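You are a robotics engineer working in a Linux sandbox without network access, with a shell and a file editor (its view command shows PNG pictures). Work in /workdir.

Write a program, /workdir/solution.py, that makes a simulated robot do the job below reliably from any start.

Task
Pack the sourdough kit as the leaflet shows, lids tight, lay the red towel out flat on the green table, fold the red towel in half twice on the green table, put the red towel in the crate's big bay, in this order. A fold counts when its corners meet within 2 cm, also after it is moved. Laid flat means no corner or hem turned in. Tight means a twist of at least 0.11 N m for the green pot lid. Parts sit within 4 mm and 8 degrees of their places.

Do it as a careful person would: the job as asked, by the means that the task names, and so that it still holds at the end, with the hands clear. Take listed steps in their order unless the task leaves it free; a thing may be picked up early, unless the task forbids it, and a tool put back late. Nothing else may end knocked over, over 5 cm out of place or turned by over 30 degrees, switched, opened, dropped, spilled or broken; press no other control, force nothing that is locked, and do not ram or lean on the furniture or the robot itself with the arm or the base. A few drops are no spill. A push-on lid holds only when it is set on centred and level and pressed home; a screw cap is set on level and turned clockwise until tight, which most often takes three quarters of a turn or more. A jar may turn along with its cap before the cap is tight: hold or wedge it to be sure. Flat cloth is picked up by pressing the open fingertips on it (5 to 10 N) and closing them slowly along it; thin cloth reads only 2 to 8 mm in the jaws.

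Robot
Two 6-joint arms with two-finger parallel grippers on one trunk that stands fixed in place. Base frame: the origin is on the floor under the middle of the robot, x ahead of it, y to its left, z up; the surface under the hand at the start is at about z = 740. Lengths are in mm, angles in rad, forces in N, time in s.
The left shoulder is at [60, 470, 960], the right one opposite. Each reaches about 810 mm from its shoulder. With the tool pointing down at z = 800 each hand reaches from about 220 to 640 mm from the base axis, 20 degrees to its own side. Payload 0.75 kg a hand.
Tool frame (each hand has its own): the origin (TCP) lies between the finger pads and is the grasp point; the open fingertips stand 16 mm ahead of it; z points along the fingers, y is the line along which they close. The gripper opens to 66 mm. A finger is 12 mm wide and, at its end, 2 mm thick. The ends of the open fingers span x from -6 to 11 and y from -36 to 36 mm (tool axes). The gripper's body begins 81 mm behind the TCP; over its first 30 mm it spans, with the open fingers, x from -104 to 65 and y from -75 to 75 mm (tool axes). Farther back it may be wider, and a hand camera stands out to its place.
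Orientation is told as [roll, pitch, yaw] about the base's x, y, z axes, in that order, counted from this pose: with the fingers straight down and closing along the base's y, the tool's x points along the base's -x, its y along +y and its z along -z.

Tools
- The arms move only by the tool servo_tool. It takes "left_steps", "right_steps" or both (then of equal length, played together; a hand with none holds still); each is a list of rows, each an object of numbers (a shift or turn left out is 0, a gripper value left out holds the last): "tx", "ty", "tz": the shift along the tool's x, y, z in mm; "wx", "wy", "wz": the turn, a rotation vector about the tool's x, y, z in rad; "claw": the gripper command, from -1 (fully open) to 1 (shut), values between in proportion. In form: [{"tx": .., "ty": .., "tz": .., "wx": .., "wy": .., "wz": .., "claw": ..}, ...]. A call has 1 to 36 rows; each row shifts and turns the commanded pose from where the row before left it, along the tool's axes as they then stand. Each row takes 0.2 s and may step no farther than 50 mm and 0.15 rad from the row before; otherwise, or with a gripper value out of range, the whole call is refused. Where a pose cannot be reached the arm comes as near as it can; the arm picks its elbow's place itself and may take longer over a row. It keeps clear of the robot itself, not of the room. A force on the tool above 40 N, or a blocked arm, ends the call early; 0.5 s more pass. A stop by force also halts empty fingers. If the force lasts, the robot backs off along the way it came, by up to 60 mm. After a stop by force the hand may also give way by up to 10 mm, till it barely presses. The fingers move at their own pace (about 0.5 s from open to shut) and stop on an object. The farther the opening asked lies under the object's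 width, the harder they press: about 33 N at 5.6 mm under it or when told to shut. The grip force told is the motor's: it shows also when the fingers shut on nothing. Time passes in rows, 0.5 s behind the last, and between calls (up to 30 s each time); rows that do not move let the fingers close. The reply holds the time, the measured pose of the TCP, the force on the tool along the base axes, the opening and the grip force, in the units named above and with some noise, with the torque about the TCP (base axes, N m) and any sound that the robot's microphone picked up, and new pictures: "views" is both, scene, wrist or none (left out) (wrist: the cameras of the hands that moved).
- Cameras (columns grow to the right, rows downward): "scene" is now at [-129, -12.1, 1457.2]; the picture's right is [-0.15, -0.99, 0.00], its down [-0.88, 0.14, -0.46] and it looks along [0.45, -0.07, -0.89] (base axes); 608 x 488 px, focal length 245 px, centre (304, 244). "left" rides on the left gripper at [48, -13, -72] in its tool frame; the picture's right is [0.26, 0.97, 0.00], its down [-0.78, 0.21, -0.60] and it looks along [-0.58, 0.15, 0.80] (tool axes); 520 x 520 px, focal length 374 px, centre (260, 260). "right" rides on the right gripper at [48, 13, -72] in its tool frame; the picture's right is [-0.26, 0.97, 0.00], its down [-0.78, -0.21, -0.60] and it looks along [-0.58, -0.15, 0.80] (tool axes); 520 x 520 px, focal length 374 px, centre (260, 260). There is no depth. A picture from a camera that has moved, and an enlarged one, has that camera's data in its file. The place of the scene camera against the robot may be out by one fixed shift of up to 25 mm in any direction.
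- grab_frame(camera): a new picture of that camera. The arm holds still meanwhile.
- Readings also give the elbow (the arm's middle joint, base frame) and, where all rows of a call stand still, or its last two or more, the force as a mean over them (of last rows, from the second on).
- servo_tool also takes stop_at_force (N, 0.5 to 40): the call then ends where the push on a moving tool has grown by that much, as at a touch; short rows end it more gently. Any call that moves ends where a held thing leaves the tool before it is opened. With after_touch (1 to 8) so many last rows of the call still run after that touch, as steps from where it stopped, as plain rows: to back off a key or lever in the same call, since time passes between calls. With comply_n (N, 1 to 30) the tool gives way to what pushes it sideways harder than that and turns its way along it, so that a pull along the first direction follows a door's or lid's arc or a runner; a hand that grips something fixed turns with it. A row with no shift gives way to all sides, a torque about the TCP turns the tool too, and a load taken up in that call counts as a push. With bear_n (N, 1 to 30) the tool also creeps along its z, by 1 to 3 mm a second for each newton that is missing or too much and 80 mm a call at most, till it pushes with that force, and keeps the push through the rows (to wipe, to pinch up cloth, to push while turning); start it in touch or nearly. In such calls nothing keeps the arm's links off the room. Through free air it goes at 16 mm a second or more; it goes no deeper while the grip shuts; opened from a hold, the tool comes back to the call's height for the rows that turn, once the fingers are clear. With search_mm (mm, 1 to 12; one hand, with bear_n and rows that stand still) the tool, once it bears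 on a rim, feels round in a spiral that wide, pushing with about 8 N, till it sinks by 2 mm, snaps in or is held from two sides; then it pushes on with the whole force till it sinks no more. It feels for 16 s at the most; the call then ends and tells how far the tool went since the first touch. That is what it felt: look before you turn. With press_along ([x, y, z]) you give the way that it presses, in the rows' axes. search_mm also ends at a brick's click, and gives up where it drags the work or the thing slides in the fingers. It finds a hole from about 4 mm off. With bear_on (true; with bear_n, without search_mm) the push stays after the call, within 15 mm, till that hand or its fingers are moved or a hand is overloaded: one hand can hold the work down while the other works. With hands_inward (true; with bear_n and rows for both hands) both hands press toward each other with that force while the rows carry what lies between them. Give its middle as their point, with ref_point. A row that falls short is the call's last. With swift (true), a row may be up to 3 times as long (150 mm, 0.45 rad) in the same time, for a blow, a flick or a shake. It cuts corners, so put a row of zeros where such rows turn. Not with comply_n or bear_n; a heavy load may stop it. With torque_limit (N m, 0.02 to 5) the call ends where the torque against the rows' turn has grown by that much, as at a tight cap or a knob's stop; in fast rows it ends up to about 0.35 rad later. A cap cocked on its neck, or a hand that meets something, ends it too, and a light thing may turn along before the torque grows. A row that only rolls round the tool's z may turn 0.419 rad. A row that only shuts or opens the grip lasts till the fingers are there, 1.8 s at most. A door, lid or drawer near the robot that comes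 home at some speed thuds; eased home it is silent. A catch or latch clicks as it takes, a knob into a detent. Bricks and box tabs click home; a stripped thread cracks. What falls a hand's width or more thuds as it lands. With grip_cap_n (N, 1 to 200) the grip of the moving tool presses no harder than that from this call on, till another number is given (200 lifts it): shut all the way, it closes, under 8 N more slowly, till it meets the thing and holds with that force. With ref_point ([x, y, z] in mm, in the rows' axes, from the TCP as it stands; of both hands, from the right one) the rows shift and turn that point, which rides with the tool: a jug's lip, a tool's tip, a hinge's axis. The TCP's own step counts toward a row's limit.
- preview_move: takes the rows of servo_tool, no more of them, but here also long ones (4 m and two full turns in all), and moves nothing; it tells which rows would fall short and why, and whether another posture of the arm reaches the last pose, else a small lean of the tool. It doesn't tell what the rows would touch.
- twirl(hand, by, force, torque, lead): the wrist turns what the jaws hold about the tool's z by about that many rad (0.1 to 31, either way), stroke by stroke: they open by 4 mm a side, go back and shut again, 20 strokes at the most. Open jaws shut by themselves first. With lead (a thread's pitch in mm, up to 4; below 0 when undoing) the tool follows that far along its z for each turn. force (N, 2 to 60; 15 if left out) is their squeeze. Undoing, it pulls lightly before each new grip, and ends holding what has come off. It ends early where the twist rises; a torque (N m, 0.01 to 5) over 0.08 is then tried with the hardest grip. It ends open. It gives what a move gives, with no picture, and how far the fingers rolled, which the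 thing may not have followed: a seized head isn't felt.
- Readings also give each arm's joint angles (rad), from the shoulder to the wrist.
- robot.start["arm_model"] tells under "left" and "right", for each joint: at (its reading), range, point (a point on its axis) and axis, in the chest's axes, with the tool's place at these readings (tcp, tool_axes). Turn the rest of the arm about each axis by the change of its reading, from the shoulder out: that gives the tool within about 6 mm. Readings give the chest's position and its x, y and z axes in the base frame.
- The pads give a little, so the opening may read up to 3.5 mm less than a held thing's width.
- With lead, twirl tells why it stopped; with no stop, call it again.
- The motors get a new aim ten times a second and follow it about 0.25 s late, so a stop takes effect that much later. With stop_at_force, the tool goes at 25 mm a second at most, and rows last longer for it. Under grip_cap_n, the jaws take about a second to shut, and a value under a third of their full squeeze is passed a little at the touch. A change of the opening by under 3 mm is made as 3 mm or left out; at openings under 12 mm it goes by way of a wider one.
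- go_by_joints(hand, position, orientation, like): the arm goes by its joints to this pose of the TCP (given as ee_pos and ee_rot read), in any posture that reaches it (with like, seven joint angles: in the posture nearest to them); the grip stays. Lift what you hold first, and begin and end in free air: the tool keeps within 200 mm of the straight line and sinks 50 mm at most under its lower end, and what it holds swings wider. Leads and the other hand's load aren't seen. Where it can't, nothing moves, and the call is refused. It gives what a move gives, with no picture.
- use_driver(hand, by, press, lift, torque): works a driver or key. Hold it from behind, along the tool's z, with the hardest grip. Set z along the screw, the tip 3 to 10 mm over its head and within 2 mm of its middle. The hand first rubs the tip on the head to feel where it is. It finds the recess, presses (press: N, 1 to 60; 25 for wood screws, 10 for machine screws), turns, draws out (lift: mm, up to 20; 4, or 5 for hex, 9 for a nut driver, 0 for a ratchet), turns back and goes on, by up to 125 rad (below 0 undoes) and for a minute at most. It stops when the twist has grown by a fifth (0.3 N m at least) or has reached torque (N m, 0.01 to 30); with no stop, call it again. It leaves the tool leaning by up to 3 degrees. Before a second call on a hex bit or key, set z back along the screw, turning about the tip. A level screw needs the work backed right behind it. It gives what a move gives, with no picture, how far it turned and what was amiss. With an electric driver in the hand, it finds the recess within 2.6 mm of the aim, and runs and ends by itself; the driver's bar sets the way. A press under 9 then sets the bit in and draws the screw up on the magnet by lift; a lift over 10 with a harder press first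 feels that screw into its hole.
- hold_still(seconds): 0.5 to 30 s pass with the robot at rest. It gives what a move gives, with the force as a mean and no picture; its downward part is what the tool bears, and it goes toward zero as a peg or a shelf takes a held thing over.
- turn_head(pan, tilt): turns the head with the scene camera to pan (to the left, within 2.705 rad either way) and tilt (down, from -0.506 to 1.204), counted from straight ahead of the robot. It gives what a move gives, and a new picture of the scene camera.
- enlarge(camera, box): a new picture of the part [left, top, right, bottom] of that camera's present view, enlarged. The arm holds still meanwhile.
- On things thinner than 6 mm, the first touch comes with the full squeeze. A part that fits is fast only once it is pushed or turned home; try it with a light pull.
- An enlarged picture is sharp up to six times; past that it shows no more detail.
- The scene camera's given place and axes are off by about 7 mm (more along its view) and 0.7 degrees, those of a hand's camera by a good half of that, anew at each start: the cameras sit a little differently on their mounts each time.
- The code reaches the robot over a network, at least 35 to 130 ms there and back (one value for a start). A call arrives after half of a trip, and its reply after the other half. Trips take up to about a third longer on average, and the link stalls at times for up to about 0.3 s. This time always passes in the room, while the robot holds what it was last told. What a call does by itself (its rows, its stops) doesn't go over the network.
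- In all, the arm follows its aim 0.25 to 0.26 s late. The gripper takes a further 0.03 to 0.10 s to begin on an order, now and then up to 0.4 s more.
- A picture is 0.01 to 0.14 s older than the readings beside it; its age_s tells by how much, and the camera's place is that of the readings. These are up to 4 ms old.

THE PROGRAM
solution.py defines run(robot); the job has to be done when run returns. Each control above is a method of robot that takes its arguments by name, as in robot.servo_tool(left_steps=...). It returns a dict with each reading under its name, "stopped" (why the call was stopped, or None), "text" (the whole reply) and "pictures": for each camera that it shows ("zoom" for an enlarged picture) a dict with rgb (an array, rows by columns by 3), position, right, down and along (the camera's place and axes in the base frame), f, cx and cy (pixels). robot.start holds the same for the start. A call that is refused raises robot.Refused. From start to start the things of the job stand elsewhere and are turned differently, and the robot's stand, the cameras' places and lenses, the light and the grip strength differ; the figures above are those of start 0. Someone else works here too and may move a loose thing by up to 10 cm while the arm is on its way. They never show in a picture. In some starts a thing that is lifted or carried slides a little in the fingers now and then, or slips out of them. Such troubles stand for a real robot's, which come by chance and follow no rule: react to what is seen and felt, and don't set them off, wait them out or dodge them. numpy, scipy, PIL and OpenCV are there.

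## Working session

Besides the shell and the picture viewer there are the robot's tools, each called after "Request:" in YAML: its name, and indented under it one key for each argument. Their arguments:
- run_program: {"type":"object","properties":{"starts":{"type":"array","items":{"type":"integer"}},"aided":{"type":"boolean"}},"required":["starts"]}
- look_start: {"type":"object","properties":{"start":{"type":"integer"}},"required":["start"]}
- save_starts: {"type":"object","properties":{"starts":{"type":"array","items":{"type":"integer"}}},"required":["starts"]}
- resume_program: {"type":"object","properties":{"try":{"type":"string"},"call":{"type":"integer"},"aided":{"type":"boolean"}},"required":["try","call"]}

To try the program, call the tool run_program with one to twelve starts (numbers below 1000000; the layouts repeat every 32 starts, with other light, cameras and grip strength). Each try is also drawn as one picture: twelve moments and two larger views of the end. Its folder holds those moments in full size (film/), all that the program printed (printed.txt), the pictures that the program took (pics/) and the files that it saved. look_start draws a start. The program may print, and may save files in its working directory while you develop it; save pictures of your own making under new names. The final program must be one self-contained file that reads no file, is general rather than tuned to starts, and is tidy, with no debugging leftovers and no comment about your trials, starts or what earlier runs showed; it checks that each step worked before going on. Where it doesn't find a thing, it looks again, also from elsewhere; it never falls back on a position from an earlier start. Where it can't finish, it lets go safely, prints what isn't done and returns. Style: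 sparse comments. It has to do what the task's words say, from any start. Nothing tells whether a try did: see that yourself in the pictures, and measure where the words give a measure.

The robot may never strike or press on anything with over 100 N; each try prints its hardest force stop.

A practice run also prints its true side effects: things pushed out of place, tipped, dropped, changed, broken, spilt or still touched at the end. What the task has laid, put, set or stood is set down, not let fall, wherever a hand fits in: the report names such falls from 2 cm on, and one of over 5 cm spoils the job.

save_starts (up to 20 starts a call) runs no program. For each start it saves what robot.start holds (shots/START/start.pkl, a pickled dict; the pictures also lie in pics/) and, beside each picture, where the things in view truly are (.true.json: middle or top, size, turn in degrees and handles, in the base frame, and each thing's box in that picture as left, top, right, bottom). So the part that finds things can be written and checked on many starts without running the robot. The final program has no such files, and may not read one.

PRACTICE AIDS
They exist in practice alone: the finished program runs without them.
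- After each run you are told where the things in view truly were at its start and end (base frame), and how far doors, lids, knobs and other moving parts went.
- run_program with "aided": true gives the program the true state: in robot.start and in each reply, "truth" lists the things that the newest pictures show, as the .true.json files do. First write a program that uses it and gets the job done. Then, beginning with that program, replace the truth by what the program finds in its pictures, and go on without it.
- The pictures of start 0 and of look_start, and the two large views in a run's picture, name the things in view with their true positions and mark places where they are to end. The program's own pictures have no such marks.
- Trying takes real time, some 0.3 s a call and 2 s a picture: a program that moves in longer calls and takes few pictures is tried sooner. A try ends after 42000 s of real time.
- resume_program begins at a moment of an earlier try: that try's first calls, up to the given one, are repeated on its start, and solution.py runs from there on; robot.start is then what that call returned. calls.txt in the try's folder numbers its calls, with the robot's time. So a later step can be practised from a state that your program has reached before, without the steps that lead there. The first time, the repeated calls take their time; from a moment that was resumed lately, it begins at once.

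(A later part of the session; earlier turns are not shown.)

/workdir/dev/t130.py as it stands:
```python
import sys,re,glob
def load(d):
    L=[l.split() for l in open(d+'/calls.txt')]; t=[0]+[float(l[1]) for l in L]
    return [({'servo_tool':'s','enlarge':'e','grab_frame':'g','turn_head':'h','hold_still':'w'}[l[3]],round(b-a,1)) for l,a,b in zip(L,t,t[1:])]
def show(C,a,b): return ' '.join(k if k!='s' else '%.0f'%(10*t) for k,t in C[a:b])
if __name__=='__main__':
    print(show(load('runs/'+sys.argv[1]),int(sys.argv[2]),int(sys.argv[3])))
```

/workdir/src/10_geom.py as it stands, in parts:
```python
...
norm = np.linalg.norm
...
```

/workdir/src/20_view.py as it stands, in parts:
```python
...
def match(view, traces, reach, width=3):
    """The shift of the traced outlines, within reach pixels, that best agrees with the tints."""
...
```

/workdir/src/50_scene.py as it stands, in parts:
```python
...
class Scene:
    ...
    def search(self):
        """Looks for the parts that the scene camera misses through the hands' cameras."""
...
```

```bash
cd /workdir; cat > dev/t140.py <<'E'
import glob,re,ast,numpy as np
np.set_printoptions(linewidth=250,suppress=True)
for f in sorted(glob.glob('runs/0[345]*/out.txt')):
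    n=int(f[5:8])
    if n<37: continue
    L=open(f).read().splitlines()
    for i,l in enumerate(L):
        if re.match(r'\d+ \d+s fold1',l):
            lk=[x for x in L[max(0,i-6):i] if 'look area' in x][-1]
            cl=[x for x in L[max(0,i-6):i] if 'CLOTH' in x]
            m=re.search(r'flaw ([\d.]+) \[([^\]]*)\] (\[\[.*?\]\]) (.*)',lk)
            sides=np.array(m.group(2).split(),float); cor=np.array(ast.literal_eval(m.group(3)),float)
            ang=[a for _,a in ast.literal_eval(m.group(4))]
            s=''
            if cl and re.search(r'(\[\[.*?\]\])',cl[-1]):
                c=np.array(ast.literal_eval(re.search(r'(\[\[.*?\]\])',cl[-1]).group(1)),float)
                u=cor[2]-cor[1];u/=np.linalg.norm(u); v=np.array([u[1],-u[0]])
                for k in (1,2):
                    idx=np.argsort(np.linalg.norm(c[:,:2]-cor[k],axis=1))[:2]
                    p=c[idx]; 
                    s+=' | '+' '.join('%d:(%3d,%3d,%d)'%(j,(q[:2]-cor[k])@v,(q[:2]-cor[k])@u,q[2]-740) for j,q in sorted(zip(idx,p),key=lambda t:t[0]))+' g%2d'%np.linalg.norm(p[0]-p[1])
            print(f[5:-8].replace('_start','_'),l.split()[0],'OK ' if 'CHECKPOINT' in L[i+1] else 'REJ',np.int32(sides),'fl',m.group(1),re.sub(r'False','F',l.split('fold1')[1]).replace('True','T'),s)
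E
python3 dev/t140.py; sed -n 288,400p src/75_fold.py
```

```text
037_64 1014 OK  [396 179 392 170] fl 7.0  [34 32 34 34 35 38 37 36 36 34 34 32 35 36] [F F F F] T  | 0:( -6, -4,1) 1:( -2, -5,5) g 5 | 2:(  7, -7,10) 3:(  0, -1,1) g13
037_64 1231 REJ [397 172 407 177] fl 21.2  [47 53 52 47 44 42 40 39 36 34 34 34 35 32] [F  T F F] F  | 2:(-22, -3,5) 3:(  3, 13,1) g31 | 0:(  1, -3,1) 1:(  9,-23,1) g20
037_65 879 REJ [393 181 396 168] fl 13.1  [32 35 33 36 32 35 33 32 32 32 34 34 34 36] [F  T F F] T  | 0:(-28, -6,1) 1:(  1,  3,1) g31 | 2:(  8, -3,1) 3:(  1, -7,1) g 7
037_65 1205 OK  [396 165 393 178] fl 6.5  [36 35 33 33 32 36 34 35 35 34 36 36 35 37] [F F F F] T  | 0:(  1, -7,1) 1:(  1, -1,3) g 5 | 2:( -4, -3,8) 3:( -7, -4,1) g 7
037_68 1056 REJ [397 180 394 175] fl 11.5  [36 39 35 34 34 38 38 38 38 40 40 42 44 47] [F F  T F] T  | 0:( -4, -2,1) 1:( -1,  7,2) g10 | 2:(-12,  0,3) 3:( -1, -7,1) g14
037_68 1390 OK  [394 173 392 170] fl 10.7  [28 28 37 39 37 35 36 34 34 34 35 33 35 29] [F F F F] T  | 0:(-12, -2,3) 1:( -9,  2,3) g 5 | 2:( -4, -2,2) 3:(-12,  0,1) g 8
037_72 927 REJ [394 169 399 178] fl 11.1  [32 32 33 34 32 35 36 36 37 38 40 40 42 45] [F F  T F] T  | 2:(  0, -3,1) 3:(  2,  7,7) g12 | 0:(-16,  0,9) 1:( -1,-11,1) g20
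037_72 1213 REJ [399 163 399 162] fl 5.5  [42 43 40 37 38 36 37 35 36 37 38 38 40 46] [F F F F] T  | 2:(-10,  0,14) 3:( -2,  8,4) g15 | 0:(  1,  0,5) 1:(-11, -6,5) g14
037_74 964 OK  [393 170 395 172] fl 6.9  [36 33 33 34 34 35 33 34 35 34 35 35 33 34] [F F F F] T  | 0:( -4,  2,1) 1:(  0,  2,2) g 3 | 2:(  0,  0,2) 3:( -6,  0,1) g 7
037_74 1400 REJ [393 176 401 176] fl 14.1  [34 36 35 34 35 35 39 40 43 43 47 50 51 55] [F F  T F] F  | 2:(  6,  7,4) 3:( -1,  0,2) g11 | 0:(  4,-12,2) 1:(-27, -6,17) g36
037_75 1442 REJ [396 177 392 170] fl 6.9  [50 46 45 44 44 43 43 42 43 41 38 37 41 38] [F F F F] F  | 2:( -1, -1,1) 3:(-20, -1,9) g20 | 0:(-10,  0,5) 1:( -3, -1,1) g 9
037_78 929 OK  [398 175 397 177] fl 9.8  [33 33 33 37 36 36 35 34 37 37 37 39 42 38] [F F F F] T  | 0:( -9, -1,1) 1:( -7,  3,2) g 5 | 2:( -9,  1,4) 3:(  0, -5,1) g11
037_78 1490 REJ [399 169 404 180] fl 17.0  [56 58 53 54 54 52 52 49 50 49 48 46 45 43] [F  T F F] F  | 0:(-26, -1,6) 1:( -1, 15,1) g30 | 2:( -8,  2,2) 3:(-16,-12,8) g17
037_79 1031 OK  [397 176 394 172] fl 8.9  [44 46 44 42 42 41 40 40 40 38 37 33 32 36] [F F F F] T  | 2:(-12, -3,6) 3:(  0,  5,2) g16 | 0:( -4,  3,3) 1:( -3, -7,11) g13
037_79 1336 OK  [397 176 396 167] fl 5.3  [42 42 39 37 36 35 34 34 34 33 32 33 31 32] [F F F F] T  | 0:( -1,  0,1) 1:( -8,  0,8) g10 | 2:( -1, -3,5) 3:(-12, -1,8) g11
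037_83 877 OK  [397 175 390 179] fl 9.7  [46 44 45 42 43 41 40 38 37 35 36 33 34 30] [F F F F] T  | 2:(  9,  3,1) 3:( -6, -2,10) g19 | 0:(  6, -5,2) 1:(  3,  1,1) g 7
038_67 942 REJ [396 174 402 171] fl 16.8  [42 39 37 36 35 33 34 34 33 35 34 31 31 31] [F  T  T F] T  | 2:( -7, -5,1) 3:(  5, 12,1) g22 | 0:(-15, -2,1) 1:(  0,-19,4) g23
038_67 1519 OK  [396 177 397 168] fl 7.9  [34 35 35 34 33 33 32 32 34 33 32 34 30 31] [F F F F] T  | 2:( -4, -2,2) 3:(  0, 12,1) g15 | 0:( -7,  0,3) 1:( -4, -9,9) g11
038_70 871 OK  [394 164 393 178] fl 13.7  [33 33 33 33 32 33 33 34 35 36 31 33 33 33] [F F F F] T  | 0:(  1, -1,2) 1:( -4, -5,1) g 7 | 2:(-18,  0,1) 3:(-11, -2,1) g 8
038_70 1309 REJ [396 156 414 187] fl 25.4  [33 31 28 28 29 30 31 31 33 32 31 33 34 27] [F F  T F] T  | 0:( -1, -2,6) 1:(  4, 19,1) g23 | 2:(-32, -3,1) 3:( -7,-21,1) g30
038_71 949 REJ [395 168 407 186] fl 22.7  [33 35 35 36 37 36 37 36 36 34 36 35 36 33] [F F  T F] T  | 0:(-11, -1,1) 1:( -9, 16,1) g17 | 2:(-32,  0,1) 3:(-11,-19,2) g28
038_71 1153 REJ [398 174 397 179] fl 11.3  [44 43 39 42 39 41 38 38 38 37 37 36 35 34] [F  T F F] T  | 0:(-15,  0,5) 1:( -5, 12,1) g16 | 2:(-12,  0,1) 3:( -8, -9,6) g11
038_71 1423 REJ [400 169 402 189] fl 22.3  [30 27 28 35 36 36 36 37 37 37 37 32 31 32] [F F  T F] T  | 0:( -6, -3,3) 1:(-20, 16,1) g23 | 2:(-30, -1,1) 3:(-11,-17,1) g25
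038_73 924 OK  [393 170 396 169] fl 7.8  [34 34 34 35 34 36 34 33 33 35 33 32 31 32] [F F F F] T  | 2:( -8,  0,3) 3:(-12,  2,2) g 4 | 0:(-16,  2,1) 1:( -5, -8,4) g16
038_73 1217 REJ [394 142 390 173] fl 18.5  [36 37 38 36 35 35 36 33 34 33 32 30 28 29] [F F F F] T  | 0:( -8, -3,1) 1:(-17,  0,6) g11 | 2:( -6,  0,2) 3:(-40, -1,1) g34
038_73 1487 REJ [401 169 412 163] fl 25.6  [32 32 25 36 34 35 36 34 33 34 34 35 33 31] [F  T F F] F  | 0:(-32,  1,2) 1:(-20, 25,10) g28 | 2:(-12,  0,1) 3:( -7,-22,1) g23
038_84 1373 REJ [397 171 414 177] fl 18.4  [30 33 33 29 30 35 34 33 35 33 37 40 39 38] [F  T F F] T  | 2:(-21,  1,7) 3:( -4, 22,7) g27 | 0:(-11,  2,3) 1:( -3,-22,9) g26
038_86 1066 OK  [395 176 396 172] fl 11.0  [40 38 38 37 37 35 36 35 35 34 32 34 38 40] [F F F F] T  | 2:( -3,  0,7) 3:(  8, 13,1) g19 | 0:(  1,  0,3) 1:( -1,-13,22) g23
038_88 1046 REJ [396 170 414 165] fl 24.6  [31 34 35 32 32 32 33 34 31 34 33 34 32 36] [F F  T F] T  | 0:( -2,  2,2) 1:(  2, 21,1) g19 | 2:(-36, -1,1) 3:( -8,-25,20) g41
038_88 1451 REJ [398 174 393 172] fl 14.1  [38 42 42 37 40 39 37 36 34 34 33 36 32 34] [F  T F F] T  | 0:( -9,  1,2) 1:(-13, 29,1) g28 | 2:(  0,  3,4) 3:( -6,-11,22) g24
038_89 883 OK  [397 173 387 174] fl 8.4  [35 34 34 33 33 37 36 36 37 36 37 35 32 33] [F F F F] T  | 0:( -4,  2,1) 1:( -2, -1,2) g 4 | 2:(  2,  2,1) 3:( -4,  2,1) g 6
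038_89 1152 REJ [396 161 394 162] fl 13.2  [37 37 39 38 39 39 37 38 39 39 38 42 45 48] [F F F F] T  | 0:( -5, -4,6) 1:(  0,  0,1) g 9 | 2:(  2,  3,1) 3:(-14, -6,6) g20
038_89 1307 REJ [393 178 393 174] fl 21.9  [29 28 34 35 33 38 37 36 37 35 37 36 38 38] [F F F  T] T  | 0:(-12, -1,1) 1:(  2,  8,1) g18 | 2:( -2,  3,6) 3:(  4, -6,1) g13
038_89 1461 REJ [396 170 401 189] fl 15.2  [33 31 31 31 32 32 31 33 31 29 31 32 34 30] [F F  T F] T  | 0:(  0, -3,8) 1:( -4,  9,1) g15 | 2:(-29,  1,1) 3:( -1, -9,1) g29
038_90 1039 REJ [393 153 415 176] fl 20.9  [46 44 41 40 36 36 34 34 32 32 33 29 33 31] [F F  T F] F  | 0:( -7, -4,9) 1:(  8, 14,1) g26 | 2:(-14, -4,1) 3:(  2,-26,2) g27
038_91 1017 REJ [397 164 404 181] fl 18.8  [30 28 27 32 30 30 31 29 30 30 31 29 32 31] [F F  T F] T  | 0:(  0, -1,1) 1:(-70, 71,1) g102 | 2:(-23,  0,1) 3:( -2,-16,5) g27
038_92 892 OK  [397 177 390 174] fl 13.2  [35 37 36 41 39 42 42 41 40 40 40 39 41 39] [F F F F] T  | 2:( -8, -4,1) 3:( -9,  0,6) g 7 | 0:(-10, -1,5) 1:( -3, -8,1) g10
038_92 1158 REJ [394 171 401 193] fl 16.7  [32 33 32 32 30 31 32 33 31 33 32 32 29 32] [ T F F F] T  | 0:( -1, -4,1) 1:(-11,  8,1) g16 | 2:(-44, -4,1) 3:( -7,-14,1) g38
038_92 1308 REJ [401 180 381 161] fl 12.0  [36 36 33 34 36 36 35 35 34 34 35 34 31 31] [F F F F] T  | 0:(  0, -4,1) 1:( -5, -5,5) g 7 | 2:(  0, -3,2) 3:(-12, -1,1) g12
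038_94 1201 REJ [397 175 389 179] fl 5.7  [46 49 47 48 46 45 45 45 40 40 41 37 36 37] [F F F F] F  | 2:( -1,  4,3) 3:(-24, 11,17) g28 | 0:(  0,  0,5) 1:( -3,  6,3) g 6
039_12 427 REJ [397 170 396 170] fl 6.5  [34 34 32 33 32 33 34 33 32 34 34 33 30 35] [F F F F] T  | 2:( -1, -1,7) 3:( -7,  1,1) g 8 | 0:( -5,  3,1) 1:( -2, -8,20) g23
039_12 720 REJ [394 167 394 177] fl 7.9  [32 34 32 34 34 35 34 36 37 36 35 34 32 33] [F F F F] T  | 0:( -1, -2,1) 1:(  2,  4,2) g 8 | 2:( -4, -1,4) 3:(-14, -3,2) g10
039_16 413 REJ [395 175 393 170] fl 6.1  [36 32 34 34 34 38 37 35 34 34 36 35 34 35] [F F F F] T  | 0:( -8, -1,1) 1:( -4,  0,1) g 5 | 2:( -5,  0,5) 3:(-10, -1,1) g 6
039_16 698 REJ [396 162 398 171] fl 8.5  [34 35 34 33 32 32 34 31 32 35 34 32 30 33] [F F F F] T  | 2:( -3, -3,2) 3:( -6,  2,1) g 7 | 0:(-10,  1,6) 1:( -6, -4,11) g 8
039_17 597 REJ [391 167 406 186] fl 19.7  [36 32 33 26 33 30 30 30 30 32 34 36 28 34] [F F  T F] T  | 2:(  0, -1,2) 3:( -8,  9,1) g13 | 0:(-33, -3,1) 1:(-10,-26,21) g38
039_18 269 REJ [397 175 388 172] fl 5.7  [32 32 32 32 31 33 35 36 35 34 34 37 35 34] [F F F F] T  | 2:(-19, -4,1) 3:(  0,  0,1) g19 | 0:( -5,  0,3) 1:( -8,  1,1) g 3
039_18 674 REJ [396 178 406 175] fl 13.2  [64 60 55 51 50 48 45 41 37 35 34 34 37 33] [F  T  T F] F  | 0:(  0, 10,5) 1:(-40,  8,28) g46 | 2:(  7,-18,1) 3:(  0, -1,1) g18
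039_2 346 REJ [396 170 396 173] fl 8.5  [36 35 32 33 33 36 36 34 35 34 34 34 36 38] [F F F F] T  | 0:( -4,  2,1) 1:( -1,  1,1) g 3 | 2:(  0, -1,7) 3:( -6,  0,6) g 6
039_2 741 REJ [396 164 403 174] fl 10.6  [28 30 30 32 32 32 32 33 30 31 31 31 34 28] [F F F F] T  | 2:( -3, -1,1) 3:(-10,  8,1) g12 | 0:(-11,  0,1) 1:( -1, -9,1) g13
039_3 346 REJ [399 171 392 173] fl 4.4  [31 33 34 35 35 34 33 33 36 36 35 34 35 31] [F F F F] T  | 2:(  0, -4,1) 3:(-10,  0,1) g10 | 0:( -8,  0,3) 1:( -7, -5,12) g10
039_3 670 REJ [399 170 392 174] fl 7.9  [30 31 32 33 34 33 37 36 34 34 34 35 35 34] [F F F F] T  | 0:( -6, -6,5) 1:( -3, -2,3) g 5 | 2:( -4, -2,1) 3:(-25,-17,1) g26
039_7 281 REJ [394 170 394 172] fl 9.6  [34 32 36 34 33 35 34 34 35 35 35 34 34 34] [F F F F] T  | 0:(-221, 41,1) 1:(-199,-69,10) g113 | 0:(-221,-352,1) 3:(-289,-222,2) g146
039_7 465 REJ [394 168 392 176] fl 6.2  [31 31 31 33 34 33 34 32 31 32 33 31 35 33] [F F F F] T  | 0:(-218, 42,1) 1:(-196,-68,10) g113 | 0:(-218,-349,1) 3:(-287,-220,2) g146
039_7 653 REJ [397 168 387 177] fl 14.2  [38 37 36 36 36 35 34 34 35 34 33 33 35 34] [F F F F] T  | 0:(-191, 28,1) 1:(-159,-79,10) g113 | 0:(-191,-357,1) 3:(-271,-234,2) g146
039_8 339 REJ [397 173 386 173] fl 7.4  [32 37 33 38 37 36 35 33 34 36 38 36 34 36] [F F F F] T  | 0:(-170, 57,1) 1:(-148,-59,1) g119 | 0:(-170,-329,1) 3:(-276,-210,11) g159
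039_9 278 REJ [399 170 391 174] fl 5.8  [32 32 32 35 35 34 34 34 32 33 35 34 32 34] [F F F F] T  | 0:(-150, -3,1) 1:(-131,-121,1) g119 | 0:(-150,-395,1) 3:(-252,-273,11) g159
039_9 539 REJ [394 178 399 173] fl 10.3  [41 38 36 35 35 35 34 34 34 32 34 34 33 34] [F F F F] T  | 0:(-138,  2,1) 1:(-116,-114,1) g119 | 0:(-138,-396,1) 3:(-244,-277,11) g159
048_101 957 OK  [398 170 385 175] fl 4.6  [33 32 33 34 30 34 32 34 34 34 35 31 35 35] [F F F F] T  | 2:( -5, -2,2) 3:(  0, -3,2) g 6 | 0:( -1,  0,6) 1:(-12, -1,6) g10
048_101 1267 REJ [397 164 392 175] fl 6.8  [21 18 25 23 29 32 30 33 33 33 33 33 33 33] [F F F F] F  | 0:(-51,  6,1) 1:( -6,  5,12) g46 | 2:( -6,  0,4) 3:(-11, -4,2) g 7
048_105 1040 OK  [397 173 389 172] fl 4.4  [33 33 33 35 34 34 34 33 33 34 35 33 33 33] [F F F F] T  | 2:( -8, -1,1) 3:(-17,  0,1) g 9 | 0:(-16,  0,1) 1:( -8,  0,8) g10
048_108 988 OK  [395 171 394 171] fl 5.9  [33 34 33 33 34 33 33 33 32 32 35 30 33 34] [F F F F] T  | 2:( -1, -2,4) 3:( -8,  0,2) g 8 | 0:( -5,  0,1) 1:( -2, -6,10) g11
048_112 1040 OK  [395 175 394 174] fl 8.6  [35 38 36 36 34 39 39 39 38 36 35 35 34 36] [F F F F] T  | 0:(-10, -3,1) 1:( -8,  1,2) g 5 | 2:( -5,  0,1) 3:(-11,  0,1) g 5
048_112 1331 REJ [390 176 401 177] fl 10.9  [51 45 44 41 39 38 36 35 33 33 33 32 34 34] [F  T F F] T  | 2:( -1,  6,1) 3:(-30,  2,21) g35 | 0:(  4, -9,2) 1:( -4, -1,2) g11
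048_114 1092 OK  [399 170 389 177] fl 3.4  [33 32 31 33 32 33 34 33 33 34 34 35 38 37] [F F F F] T  | 2:(  0, -6,3) 3:( -7, -2,1) g 8 | 0:(-14,  0,1) 1:( -9, -3,13) g13
048_114 1345 OK  [398 169 387 174] fl 6.8  [32 30 33 38 33 32 33 32 33 33 34 36 34 34] [F F F F] T  | 0:(  2, -3,2) 1:( -8, -6,1) g11 | 2:(-11, -4,1) 3:( -7, -3,1) g 4
048_117 887 OK  [396 170 392 171] fl 3.6  [33 34 33 35 34 35 34 34 33 33 35 34 32 33] [F F F F] T  | 2:( -1,  0,2) 3:( -7,  1,1) g 6 | 0:( -7,  3,1) 1:(  0, -1,6) g10
048_119 977 OK  [395 169 394 169] fl 8.4  [34 36 33 32 31 29 28 26 34 31 32 33 32 32] [F F F F] T  | 0:( -2, -3,1) 1:(  0, -1,1) g 3 | 2:(  4, -2,2) 3:( -2, -5,1) g 7
048_119 1201 REJ [393 178 404 166] fl 11.1  [51 50 47 43 41 37 36 34 34 33 35 31 31 35] [F  T F F] F  | 2:(-16, -3,7) 3:(  3,  7,6) g22 | 0:(  0,  0,3) 1:( -4,-15,15) g20
048_119 1450 OK  [398 171 391 170] fl 4.7  [30 35 34 34 32 32 34 34 34 31 31 29 30 34] [F F F F] T  | 2:(  2, -3,4) 3:( -9, -4,1) g12 | 0:( -8, -1,1) 1:(  2, -9,13) g17
048_123 1216 OK  [395 171 395 168] fl 6.6  [30 37 33 33 32 32 33 33 33 32 32 34 35 35] [F F F F] T  | 2:( -8, -2,1) 3:( -7,  4,13) g14 | 0:( -5,  1,5) 1:( -1, -4,5) g 8
048_127 1075 OK  [400 171 388 172] fl 7.4  [33 33 34 35 32 32 30 29 32 34 30 34 32 35] [F F F F] T  | 2:( -4, -1,9) 3:(-12,  0,1) g11 | 0:(-16,  2,1) 1:( -9, -4,1) g 9
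048_96 923 OK  [392 167 396 174] fl 6.2  [32 30 30 30 31 33 35 35 35 36 36 35 34 33] [F F F F] T  | 0:( -1, -5,1) 1:(  0, -5,3) g 2 | 2:( -2, -7,5) 3:( -6, -3,1) g 6
048_98 1032 OK  [397 171 395 171] fl 4.7  [36 34 34 34 34 36 35 33 33 34 34 33 35 32] [F F F F] T  | 0:(  0, -3,6) 1:(-10, -3,1) g11 | 2:( -8, -4,1) 3:(  0, -5,4) g 9
048_98 1213 OK  [394 173 399 170] fl 6.2  [33 32 35 32 31 33 32 32 32 33 34 34 36 33] [F F F F] T  | 2:(-15, -6,1) 3:(  2,  0,1) g19 | 0:( -2, -2,12) 1:( -6,-10,7) g10
048_98 1559 OK  [399 165 398 177] fl 13.1  [32 32 32 32 31 32 32 32 34 36 35 30 31 32] [ T F F F] T  | 0:(  2,  0,12) 1:( -1,  2,1) g11 | 2:(-12, -3,2) 3:( -7, -8,2) g 7
        return np.array([max(self.scene.table.foot[0] - 340, 268), np.clip(crate + 245, 30, 120), TABLE])

    def picture(self):
        lane = self.origin + [[-25, -400, 0], [-25, 400, 0], [480, 0, 0]]
        return self.rig.overview(np.vstack([lane, GRID[self.scene.towel > 0]]), 1040)

    def look(self, height=2):
        return Outline(self.picture(), TABLE + height)

    def pinching(self, arm, grasp, relief):
        """The cost and the tool pose of the best way to make that pinch."""
        others = [cKDTree(limb(other, other.tool)) for other in self.hands.holding if other is not arm]
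        options = []
        for half, off in itertools.product((-90, 90), range(-grasp.play, grasp.play + 1, 10)):
            yaw = bearing(grasp.way) + (half + off) * DEG
            for least in (0, 14, 28):
                T = reaching(arm, grasp.point, downward(yaw), least, yaw)
                cost = relief.cost(arm, shifted(T, 6 * Z), hand_points(GAPE), 35) / 3 + abs(off) + (180 - tilt(T) / DEG) / 2
                cramped = any(arm.strain(shifted(T, side * OPEN / 2 * T[:3, 1] - 12 * Z)) > 0.95 for side in (1, -1))
                astride = relief.depths(carry(T, np.linspace(TIP - OPEN / 2 * Y, TIP + OPEN / 2 * Y, 12)))[2] > 10
                if cost < np.inf and not cramped and not astride and all(other.query(limb(arm, T))[0].min() > 20 for other in others):
                    options.append((cost + 15 * abs(wrap(yaw - arm.radial(grasp.point))), T))
                    break
        return min(options, key=first, default=(np.inf, None))

    def pinch(self, plan):
        """Pinches the towel where plan(outline) says, farther in after each miss."""
        relief = Relief(self.scene, 'towel')
        for gape in (GAPE, GAPE + 8, OPEN):
            poses, ways = {}, {}
            for arm, grasp in plan(self.look()).items():
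                point = grasp.point + 0.7 * (gape - GAPE) * grasp.way
                cost, poses[arm] = self.pinching(arm, grasp._replace(point=point), relief)
                if cost == np.inf:
                    raise Trouble('the towel cannot be reached')
                ways[arm] = poses[arm][:3, 1] * np.sign(poses[arm][:3, 1] @ grasp.way)
            self.hands.approach(poses, gape)
            if self.hands.pinch(poses, ways, gape):
                return
            self.hands.let_go(poses)
        raise Trouble('the fingers miss the towel')

    def first_grip(self, outline):
        """The handiest tip."""
        relief = Relief(self.scene, 'towel')
        tips = sorted(outline.tips, key=lambda tip: tip.angle)[:3]
        tips += [outline.extreme(way)._replace(angle=np.pi, hem=None) for way in (Y, -Y, -X)]
        middle = outline.points.mean(0)
        tips += [Tip((middle + point) / 2 - 35 * X, -X, 2 * np.pi, None) for point in (middle, *outline.middles())]
        _, arm, tip = min(((self.pinching(arm, tip_grasp(tip), relief)[0] / 3 + tip.angle / DEG + 30 * (tip.hem is None)
                            + 100 * (tip.point[0] < 265), arm, tip) for arm in self.rig.arms for tip in tips), key=first)
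        return {arm: tip_grasp(tip)}

    def peel(self):
        """Takes just the top layer of the folded towel, near its own corners, which lie at the far left."""
        def plan(outline):
            tip = outline.extreme(unit(X + Y))
            return {arm: Grasp(tip.point - inside * tip.out + 2.5 * self.folds * Z, -tip.out, 30)}

        arm = self.rig.left
        for inside in (55, 75, 90):
            if self.hands.holding:
                self.hands.let_go([arm])
            self.pinch(plan)
            if arm.width < TWO_LAYERS:
                return

    def regrip(self, outline):
        """A hand that holds a long hem which lies on top keeps it, and the other hand takes its end.

        Failing that, the latest grip is kept, and the other hand takes the trailing corner on its side.
        Where two grips close together did not open the towel, it first hangs from one of them again."""
        holding, span, relief = self.hands.holding, self.hands.span(), Relief(self.scene, 'towel')
        close = 0 < span < LONG
        if close and outline.lies_open():
            return self.hands.let_go(self.rig.arms)
        other = dict(itertools.permutations(self.rig.arms))
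        ends = [(outline.hem_end(keeper.tip), keeper) for keeper in holding if not (close and self.by_hem)]
        options = [(self.pinching(other[keeper], tip_grasp(end), relief)[0], end, keeper) for end, keeper in ends if end]
        _, end, keeper = min([(np.inf, None, holding[-1])] + options, key=first)
        arm, self.by_hem = other[keeper], bool(end)
        log('REGRIP', arm.side, bool(end), [int(min(o[0], 999)) for o in options])  #DBG
        if arm in holding:
            self.hands.let_go([arm])
            if close and not end:
                return
        self.pinch(lambda outline: {arm: tip_grasp(outline.hem_end(keeper.tip) or end if end else outline.trailing(arm))})

    def hanging(self, x, ys, z, least=0):
        return {arm: reaching(arm, np.array([x, y, TABLE + max(z, 15)]), downward(-arm.sign * 50 * DEG), least)
                for arm, y in ys.items()}

    def stretch(self):
        """Moves the hands apart till the towel holds them back; returns their places across the lane."""
        middle, span = self.origin[1], max(self.hands.span(), 200)
        while span < 520:
            self.hands.move(self.hanging(430, {arm: middle + arm.sign * span / 2 for arm in self.rig.arms}, 420))
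            if self.hands.span() < span - 8:
                break
            span += 20
        log('span', span, self.hands.span())  #DBG
        return {arm: middle + arm.sign * (self.hands.span() / 2 + 1) for arm in self.rig.arms}

    def hanging_length(self):
        try:
            outline, top = self.look(), self.hands.holding[0].tip
        except Trouble:
            return 200  # too short to hang into the picture
        eye, lowest = outline.view.eye, outline.extreme(-X).point
        bottom = eye + (lowest - eye) * (top[0] - 8 - eye[0]) / (lowest[0] - eye[0])
        log('length', top[2] - bottom[2], top)  #DBG
        return np.clip(top[2] - bottom[2], 150, 490)
```

```bash
cd /workdir; grep -n "def snap" -A14 dev/dbg.py src/*.py | head -40; sed -n 922,992p runs/048_start101/calls.txt | cut -c1-150; cat dev/t131.py; python3 dev/t131.py 055 | cut -c1-260
```

```text
dev/dbg.py:46:def snap(rig, tag, cams=()):
dev/dbg.py-47-    if DBG['offline']: return
dev/dbg.py-48-    u = rig.head.project(np.array([470, 60, 830.]))
dev/dbg.py-49-    rgb = rig.call('enlarge', camera='scene', box=[u[0] - 115, u[1] - 92, u[0] + 115, u[1] + 92])['pictures']['zoom']['rgb']
dev/dbg.py-50-    cv2.imwrite(f"s{DBG['n']:04d}_{tag}.jpg", np.asarray(rgb)[..., ::-1])
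dev/dbg.py-51-    cloth(tag)
dev/dbg.py-52-    for c in cams:
dev/dbg.py-53-        cv2.imwrite(f"s{DBG['n']:04d}_{tag}_{c}.jpg", np.asarray(rig.call('grab_frame', camera=c)['pictures'][c]['rgb'])[..., ::-1])
dev/dbg.py-54-def cloth(tag=''):
dev/dbg.py-55-    t = DBG['truth'].get('red towel')
dev/dbg.py-56-    if t: log('  CLOTH', tag, np.int32(t['own_corners']).tolist(), t['lies_open'], t['top_z'], {k: v for k, v in t.items() if k not in ('name', 'centre', 'corners', 'own_corners', 'lies_open', 'top_z', 'box')})
dev/dbg.py-57-def show_outline(view, o):
dev/dbg.py-58-    if DBG['offline']: return
dev/dbg.py-59-    I = np.uint8(view.rgb[..., ::-1]).copy()
dev/dbg.py-60-    for p in view.project(o.points[::3]): cv2.circle(I, tuple(map(int, p)), 1, (255, 255, 0), -1)
922 1208.9 s servo_tool
923 1208.9 s enlarge
924 1209.0 s enlarge
925 1209.2 s enlarge
926 1209.2 s enlarge
927 1210.3 s servo_tool
928 1214.5 s servo_tool
929 1214.6 s enlarge
930 1214.6 s enlarge
931 1216.0 s servo_tool
932 1225.4 s servo_tool
933 1226.8 s servo_tool
934 1229.0 s servo_tool
935 1229.0 s enlarge
936 1234.3 s servo_tool
937 1241.2 s servo_tool
938 1243.0 s servo_tool
939 1243.0 s enlarge
940 1246.3 s servo_tool
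941 1246.3 s enlarge
942 1247.5 s servo_tool
943 1248.3 s servo_tool
944 1249.4 s servo_tool
945 1250.6 s servo_tool
946 1252.2 s servo_tool
947 1257.2 s servo_tool
948 1257.2 s enlarge
949 1257.3 s enlarge
950 1258.5 s servo_tool
951 1263.3 s servo_tool
952 1265.5 s servo_tool
953 1267.2 s servo_tool
954 1268.8 s servo_tool
955 1274.2 s servo_tool
956 1274.3 s enlarge
957 1274.3 s enlarge
958 1274.5 s enlarge
959 1274.5 s enlarge
960 1275.6 s servo_tool
961 1281.9 s servo_tool
962 1281.9 s enlarge
963 1282.0 s enlarge
964 1283.6 s servo_tool
965 1291.8 s servo_tool
966 1293.1 s servo_tool
967 1295.5 s servo_tool
968 1295.6 s enlarge
969 1303.4 s servo_tool
970 1305.6 s servo_tool
971 1305.6 s enlarge
972 1307.4 s servo_tool
973 1308.6 s servo_tool
974 1308.6 s enlarge
975 1310.3 s servo_tool
976 1312.2 s servo_tool
977 1313.4 s servo_tool
978 1315.1 s servo_tool
979 1316.6 s servo_tool
980 1320.8 s servo_tool
981 1320.9 s enlarge
982 1320.9 s enlarge
983 1321.8 s servo_tool
984 1323.4 s servo_tool
985 1325.0 s servo_tool
986 1325.0 s enlarge
987 1325.1 s enlarge
988 1325.1 s enlarge
989 1325.2 s enlarge
990 1325.2 s enlarge
991 1325.3 s enlarge
992 1326.7 s enlarge
import sys,glob; sys.path.insert(0,'dev')
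from t130 import *
for d in sorted(glob.glob('runs/%s_start*'%sys.argv[1])):
    C=load(d); S=[(i+1,round(10*t)) for i,(k,t) in enumerate(C) if k=='s']; D=[t for _,t in S]; out=[]
    G=[i for i,(k,t) in enumerate(C) if k=='g']; gaps=[a for a,b in zip(G,G[1:]+[len(C)]) if b-a>130]
    for j in range(5,len(D)-5):
        if 9<=D[j]<=15 and 6<=D[j+1]<=11 and 10<=D[j+2]<=16 and 10<=D[j+3]<=20 and 14<=D[j+4]<=20 and S[j+4][0]-S[j][0]==4:
            a,b,c=D[j-3:j]
            if 28<=c<=45 and 14<=b<=22: out.append('F1@%d'%S[j][0])
            elif 10<=c<=15 and 14<=b<=21 and 18<=a<=30: out.append('F2@%d'%S[j][0])
            elif c>55 and b<20: out.append('TOW@%d'%S[j][0])
        if 40<=D[j]<=70 and D[j+1]<18 and 38<D[j-1]<60 and S[j][0]-S[j-1][0]>1 and D[j-2]<14 and S[j-2][0]-S[j-3][0]>8 and out: out.append('pinch@%d'%S[j][0])
    print(d[-3:],'towel from',gaps[:1],' '.join(out),'end',len(C))
130 towel from [792] F1@929 F2@959 F1@1146 F1@1282 F2@1312 F1@1444 F1@1714 F1@2201 F1@2494 end 2590
133 towel from [681] F1@1027 F2@1065 F1@2251 F1@2393 end 2519
136 towel from [794] F1@951 F2@986 F1@1164 F2@1195 F1@1916 F2@1947 pinch@1967 TOW@1970 end 2011
139 towel from [968] F1@1254 F1@2074 F1@2540 end 2741
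142 towel from [879] F1@1006 F1@1587 F1@1788 pinch@1926 F1@2152 F1@2368 F1@2602 end 2656
145 towel from [91]  end 529
148 towel from []  end 2457
151 towel from []  end 1055
154 towel from [895] F1@1243 F1@1485 F2@1538 pinch@1593 pinch@1644 TOW@1647 F1@2088 F2@2124 F1@2443 end 2662
157 towel from [1325] F1@1459 F1@1665 F2@1701 F1@2317 end 2822
160 towel from [794] F1@1041 F1@1515 F2@1545 F1@1893 F1@2364 end 2414
163 towel from [696] F1@911 F2@945 F1@1114 F1@1313 F1@1527 F1@1715 F2@1750 pinch@1770 end 1814
```

```bash
cd /workdir; cat src/40_rig.py
```

```text
# ---------------------------------------------------------------- the robot

OPEN = 66.0
TIP = np.array([3.4, 0, 15.7])
PAD = np.array([2.6, 0, 11.7])
FIXED = spread(0, 0, 0, 0, 0, 0)
STIFFNESS = np.array([345, 345, 345, 200, 200, 200]) * 1000.0
ROW_KEYS = ('tx', 'ty', 'tz', 'wx', 'wy', 'wz')


class Arm:
    """One arm. Poses are true ones: the errors of its readings are learnt from its camera."""

    def __init__(self, rig, side):
        self.rig, self.side = rig, side
        self.shoulder = np.array(rig.reply['arm_model'][side]['point'][1]) + np.round(rig.reply['chest position'])
        self.sign = np.sign(self.shoulder[1])
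        self.errors = np.zeros(18)  # joint zeros, twist of the base, twist of the tool
        self.doubt = np.diag(np.r_[(DEG * np.array([1, .3, .4, 2.5, 2, 2.5])) ** 2,
                                   np.diag(spread(15, 15, 2, .15, .15, .1)), np.diag(spread(.8, .7, .5, .25, .3, .1))])
        self.mount = inverse(self.reading) @ camera_pose(rig.reply['pictures'][side])
        self.slack = np.zeros(6)
        self.command = pose(self.compensated(self.angles)[:3, 3], downward(0))
        self.bias = np.zeros(6)
        self.aim = self.load = self.hold = None

    @property
    def reading(self):
        R = Rotation.from_euler('xyz', self.rig.reply[self.side + '_ee_rot']).as_matrix()
        return pose(self.rig.reply[self.side + '_ee_pos'], R @ downward(0))

    @property
    def angles(self):
        return backward(self.shoulder, self.reading)

    @property
    def width(self):
        return self.rig.reply[self.side + '_grip_width']

    @property
    def tool(self):
        return self.true(self.angles, self.errors)

    @property
    def tip(self):
        return carry(self.tool, TIP)

    def frames(self, errors):
        return nudged(pose(self.shoulder), errors[6:12]), nudged(pose(), errors[12:])

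    def true(self, q, errors):
        base, tool = self.frames(errors)
        return base @ forward(0 * Z, q + errors[:6])[0] @ tool

    def joints(self, T):
        base, tool = self.frames(self.errors)
        return backward(0 * Z, inverse(base) @ T @ inverse(tool)) - self.errors[:6]

    def strain(self, T):
        """0 where the arm reaches the pose with ease, 1 at its limits."""
        w = wrist(T) - self.shoulder - self.errors[6:9]
        if norm(w) > REACH:
            return (norm(w) - REACH) / 40 + 1
        q = self.joints(T)
        return max(0, (norm(w) - REACH) / 40 + 1, (220 - norm(w[:2])) / 70, (0.55 - q[4]) / 0.33, (q[4] - 1.9) / 0.25,
                   (abs(q[5]) - 2.5) / 0.45, (abs(q[3]) - 2.4) / 0.5, (q[1] - 1.1) / 0.11)

    def radial(self, point):
        return bearing(point[:2] - self.shoulder[:2])

    def compensated(self, q):
        """The command under which the joints come to rest at q, given their sag and friction."""
        load = weight_moments(q)
        friction = np.array([4.0, 3.6 + 1.15 * abs(load[1]), 7.0, 2.2, 1.8, 5.0])
        return forward(self.shoulder, q + (friction * self.slack - 2.9 * load) / 1000)[0]

    def path(self, goal, speed=210.0, start=None, least=1):
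        start = self.tool if start is None else start
        qa, qb = self.joints(start), self.joints(goal)
        a, b = start[:3, 3], goal[:3, 3]
        halfway = self.true((qa + qb) / 2, self.errors)
        turn = norm(gap(start, halfway)[3:]) + norm(gap(halfway, goal)[3:])
        count = int(np.ceil(max(norm(b - a) / (0.2 * speed), turn / 0.11, np.abs(qb - qa).max() / 0.2, least)))
        strides = np.ones(count) if count < 2 else np.r_[0.5, np.ones(count - 1), 0.6, 0.2]
        return [pose(a + s * (b - a), self.true(qa + s * (qb - qa), self.errors)[:3, :3])
                for s in np.cumsum(strides) / strides.sum()]

    def row(self, command, swift=False):
        step = gap(pose(), inverse(self.command) @ command)
        step /= max(1, max(norm(step[:3]) / 49.5, norm(step[3:]) / 0.149) / (3 if swift else 1))
        self.command = self.command @ nudged(pose(), step)
        return dict(zip(ROW_KEYS, map(float, step)))

    def rows(self, path, swift=False):
        rows, last = [], self.angles
        for T in path:
            q = self.joints(T)
            self.slack = np.clip(self.slack + (q - last) / 0.004, -1, 1)
            rows.append(self.row(nudged(self.compensated(q), self.bias), swift))
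            last = q
        return rows

    def resync(self):
        self.slack, self.bias = np.zeros(6), np.zeros(6)
        self.command = self.compensated(self.angles)

    def go(self, *goals, **options):
        return self.rig.go(*[{self: goal} for goal in goals], **options)

    def miss(self, goal, point=TIP):
        return carry(self.tool, point) - carry(goal, point)

    def nudge(self, by, point=TIP):
        """A small shift of a point of the tool. The wrist, whose joints stick least, makes most of it."""
        centre = wrist(self.command)
        lever = carry(self.command, point) - centre
        turn = 0.7 * np.cross(lever, by * (1, 1, 0)) / (lever @ lever)
        command = pose(centre + by - np.cross(turn, lever), spin(turn) @ self.command[:3, :3]) @ pose(LINKS[4])
        self.act([self.row(command)])

    def lower(self, goal, point=TIP, stride=3.0, push=6.0, gate=np.inf):
        """Sinks to the goal in short steered steps, or till the command is ahead by push; returns the height left.

        Above the height gate only friction holds it up, and just there it sinks slowly unless it is well centred."""
        lag, behind, miss = 0.0, 0.0, self.miss(goal, point)
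        while miss[2] > 0.7 and lag <= push and behind < 24:
            slow = gate < miss[2] < gate + 6 and norm(miss[:2]) > 1.0
            down = 1.2 if slow else min(stride, miss[2] + 0.5)
            self.nudge(np.r_[-0.6 * np.clip(miss[:2], -4, 4), -down], point)
            height, miss = miss[2], self.miss(goal, point)
            short = down - (height - miss[2])
            lag, behind = max(0.85 * lag + short, 0) * (miss[2] < gate), behind + short
            log('     lower', miss, '%.1f %.1f' % (lag, behind))  #DBG
        return miss[2]

    def pressing(self, force, start):
        """The command, past the pose start, under which the joints push straight down."""
        q = self.joints(start)
        return self.true(q - force * forward(0 * Z, q)[1][2] / STIFFNESS, self.errors)

    def press(self, force, start):
        return self.rig.follow({self: self.path(self.pressing(force, start), 80, self.aim)}, touching=True)

    def roll(self, angle, step=0.14, **options):
        """Turns the last joint alone."""
        count = int(np.ceil(abs(angle) / step))
        self.command = self.command @ pose(R=spin(angle * Z))
        return self.act([{'wz': float(angle / count)}] * count, **options)

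    def grip(self, opening, steps=1, **options):
        claws = 1 - 2 * np.linspace(self.width, opening, steps + 1)[1:] / OPEN
        return self.act([{'claw': float(np.clip(claw, -1, 1))} for claw in claws], **options)

    def check_load(self):
        if self.load and self.width < max(self.load.girth(self.hold) - 12, 0.8):
            part, self.load = self.load, None
            part.T = None
            raise Trouble(f'the {part.name} slipped out of the fingers')

    def act(self, rows, **options):
        reply = self.rig.call('servo_tool', **{self.side + '_steps': rows}, **options)
        if 'bear_n' in options or reply['stopped']:
            self.resync()
        return reply

    def picture(self):
        """What the hand's camera sees, placed in the tool frame."""
        shot = self.rig.call('grab_frame', camera=self.side)['pictures'][self.side]
        return View(shot['rgb'], self.mount, shot['f'], (shot['cx'], shot['cy']))

    def find_mount(self, views):
        """Places the camera by the outline of the open fingers, against the brightest of all the backgrounds."""
        view = View(np.max([view.rgb for view in views], 0), self.mount, views[0].f, views[0].centre + 0.5)
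        fingers = Fingers(self.width)
        slide(view, fingers, [pose()], np.array(list(itertools.product(range(-12, 13), repeat=3))))
        view.T, fingers.T = inverse(fingers.T) @ view.T, pose()
        align(view, {fingers: FIXED}, (), spread(5, 4, 5, .3, .3, .3), (4, 3, 2, 2), self.mount, any_edge=True)
        log('  mount', self.side, '%.2f' % align(view, {fingers: FIXED}, reaches=(2,), any_edge=True)[0][fingers], tw(gap(self.mount, view.T)))  #DBG
        self.mount = view.T

    def correct_roll(self, angle):
        """The fingers are rolled by that much more about the tool's x than was thought; the camera is not."""
        self.errors[15] += angle
        self.mount = pose(R=spin(-angle * X)) @ self.mount

    def camera_model(self):
        """The camera's pose, and how it changes with the errors."""
        q = self.angles
        T = self.true(q, self.errors) @ self.mount
        return T, np.array([gap(T, self.true(q, self.errors + 1e-5 * e) @ self.mount) for e in np.eye(18)]).T * 1e5


class Rig:
    """The robot: both arms and the scene camera."""

    def __init__(self, robot):
        self.robot, self.reply = robot, robot.start
        self.left, self.right = Arm(self, 'left'), Arm(self, 'right')
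        self.arms = self.left, self.right
        self.head, self.sounds = None, ''

    def call(self, name, **arguments):
        try:
            reply = getattr(self.robot, name)(**arguments)
        except self.robot.Refused as refusal:
            for arm in self.arms:
                arm.resync()
            raise Trouble(f'a call was refused: {refusal}') from None
        record(name, arguments, reply)  #DBG
        self.sounds += str(reply.get('heard', ''))
        if 'left_ee_pos' in reply:
            self.reply = reply
        return reply

    def play(self, rows, **options):
        """Plays the arms' rows together; tells whether they ran to their end."""
        reply = self.call('servo_tool', **{arm.side + '_steps': rows[arm] for arm in rows}, **options)
        if reply['stopped'] or any('out of reach' in key for key in reply):
            for arm in rows:
                arm.resync()
            return False
        return True

    def rows(self, paths, rest=0, swift=False):
        count = max(map(len, paths.values())) + rest
        for arm, path in paths.items():
            arm.aim = path[-1]
        return {arm: arm.rows(path + path[-1:] * (count - len(path)), swift) for arm, path in paths.items()}

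    def follow(self, paths, rest=0, touching=False, **options):
        rows = self.rows(paths, rest, 'swift' in options)
        count = max(map(len, rows.values()))
        if not all(self.play({arm: rows[arm][at:at + 36] for arm in paths}, **options) for at in range(0, count, 36)):
            return False
        if not touching:
            for arm in paths:
                arm.bias = gap(arm.compensated(arm.angles), arm.command)
        return True

    def go(self, *legs, speed=210.0, **options):
        """Moves the arms in step through the legs, each of which gives a pose for every arm that moves."""
        paths = {arm: [arm.tool] for arm in legs[0]}
        for leg in legs:
            count = max(len(arm.path(goal, speed, paths[arm][-1])) for arm, goal in leg.items())
            for arm, goal in leg.items():
                paths[arm] += arm.path(goal, speed, paths[arm][-1], max(count - 2, 1))
        return self.follow({arm: path[1:] for arm, path in paths.items()}, **options)

    def park(self, arms=None):
        paths = {}
        for arm in arms or self.arms:
            goal = pose([290, arm.sign * 620, 1000], downward(0))
            if norm(gap(arm.tool, goal)[:3]) > 40:
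                raised = shifted(arm.tool, max(900 - arm.tool[2, 3], 0) * Z)
                paths[arm] = arm.path(raised) + arm.path(goal, start=raised)
        if paths:
            self.follow(paths)

    def face(self, pan, tilt):
        self.call('turn_head', pan=pan, tilt=tilt)
        self.call('hold_still', seconds=0.5)
        shot = self.call('grab_frame', camera='scene')['pictures']['scene']
        self.head = View(shot['rgb'], camera_pose(shot), shot['f'], (shot['cx'], shot['cy']))

    def overview(self, points, f):
        """An enlarged scene picture of focal length f, tiled so as to cover the points."""
        size = self.head.size
        pixels = np.clip(self.head.project(points), 0, size)
        tile = size * self.head.f / f
        counts = np.minimum(np.ceil(np.ptp(pixels, axis=0) / tile - 0.02), size // tile).astype(int)
        corner = np.clip((pixels.min(0) + pixels.max(0) - counts * tile) / 2, 0, size - counts * tile)
        shots = [[self.call('enlarge', camera='scene', box=np.r_[corner + tile * (i, j), corner + tile * (i + 1, j + 1)]
                            .tolist())['pictures']['zoom'] for i in range(counts[0])] for j in range(counts[1])]
        shot = shots[0][0]
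        return View(np.vstack([np.hstack([shot['rgb'] for shot in row]) for row in shots]),
                    self.head.T, shot['f'], (shot['cx'], shot['cy']))
```

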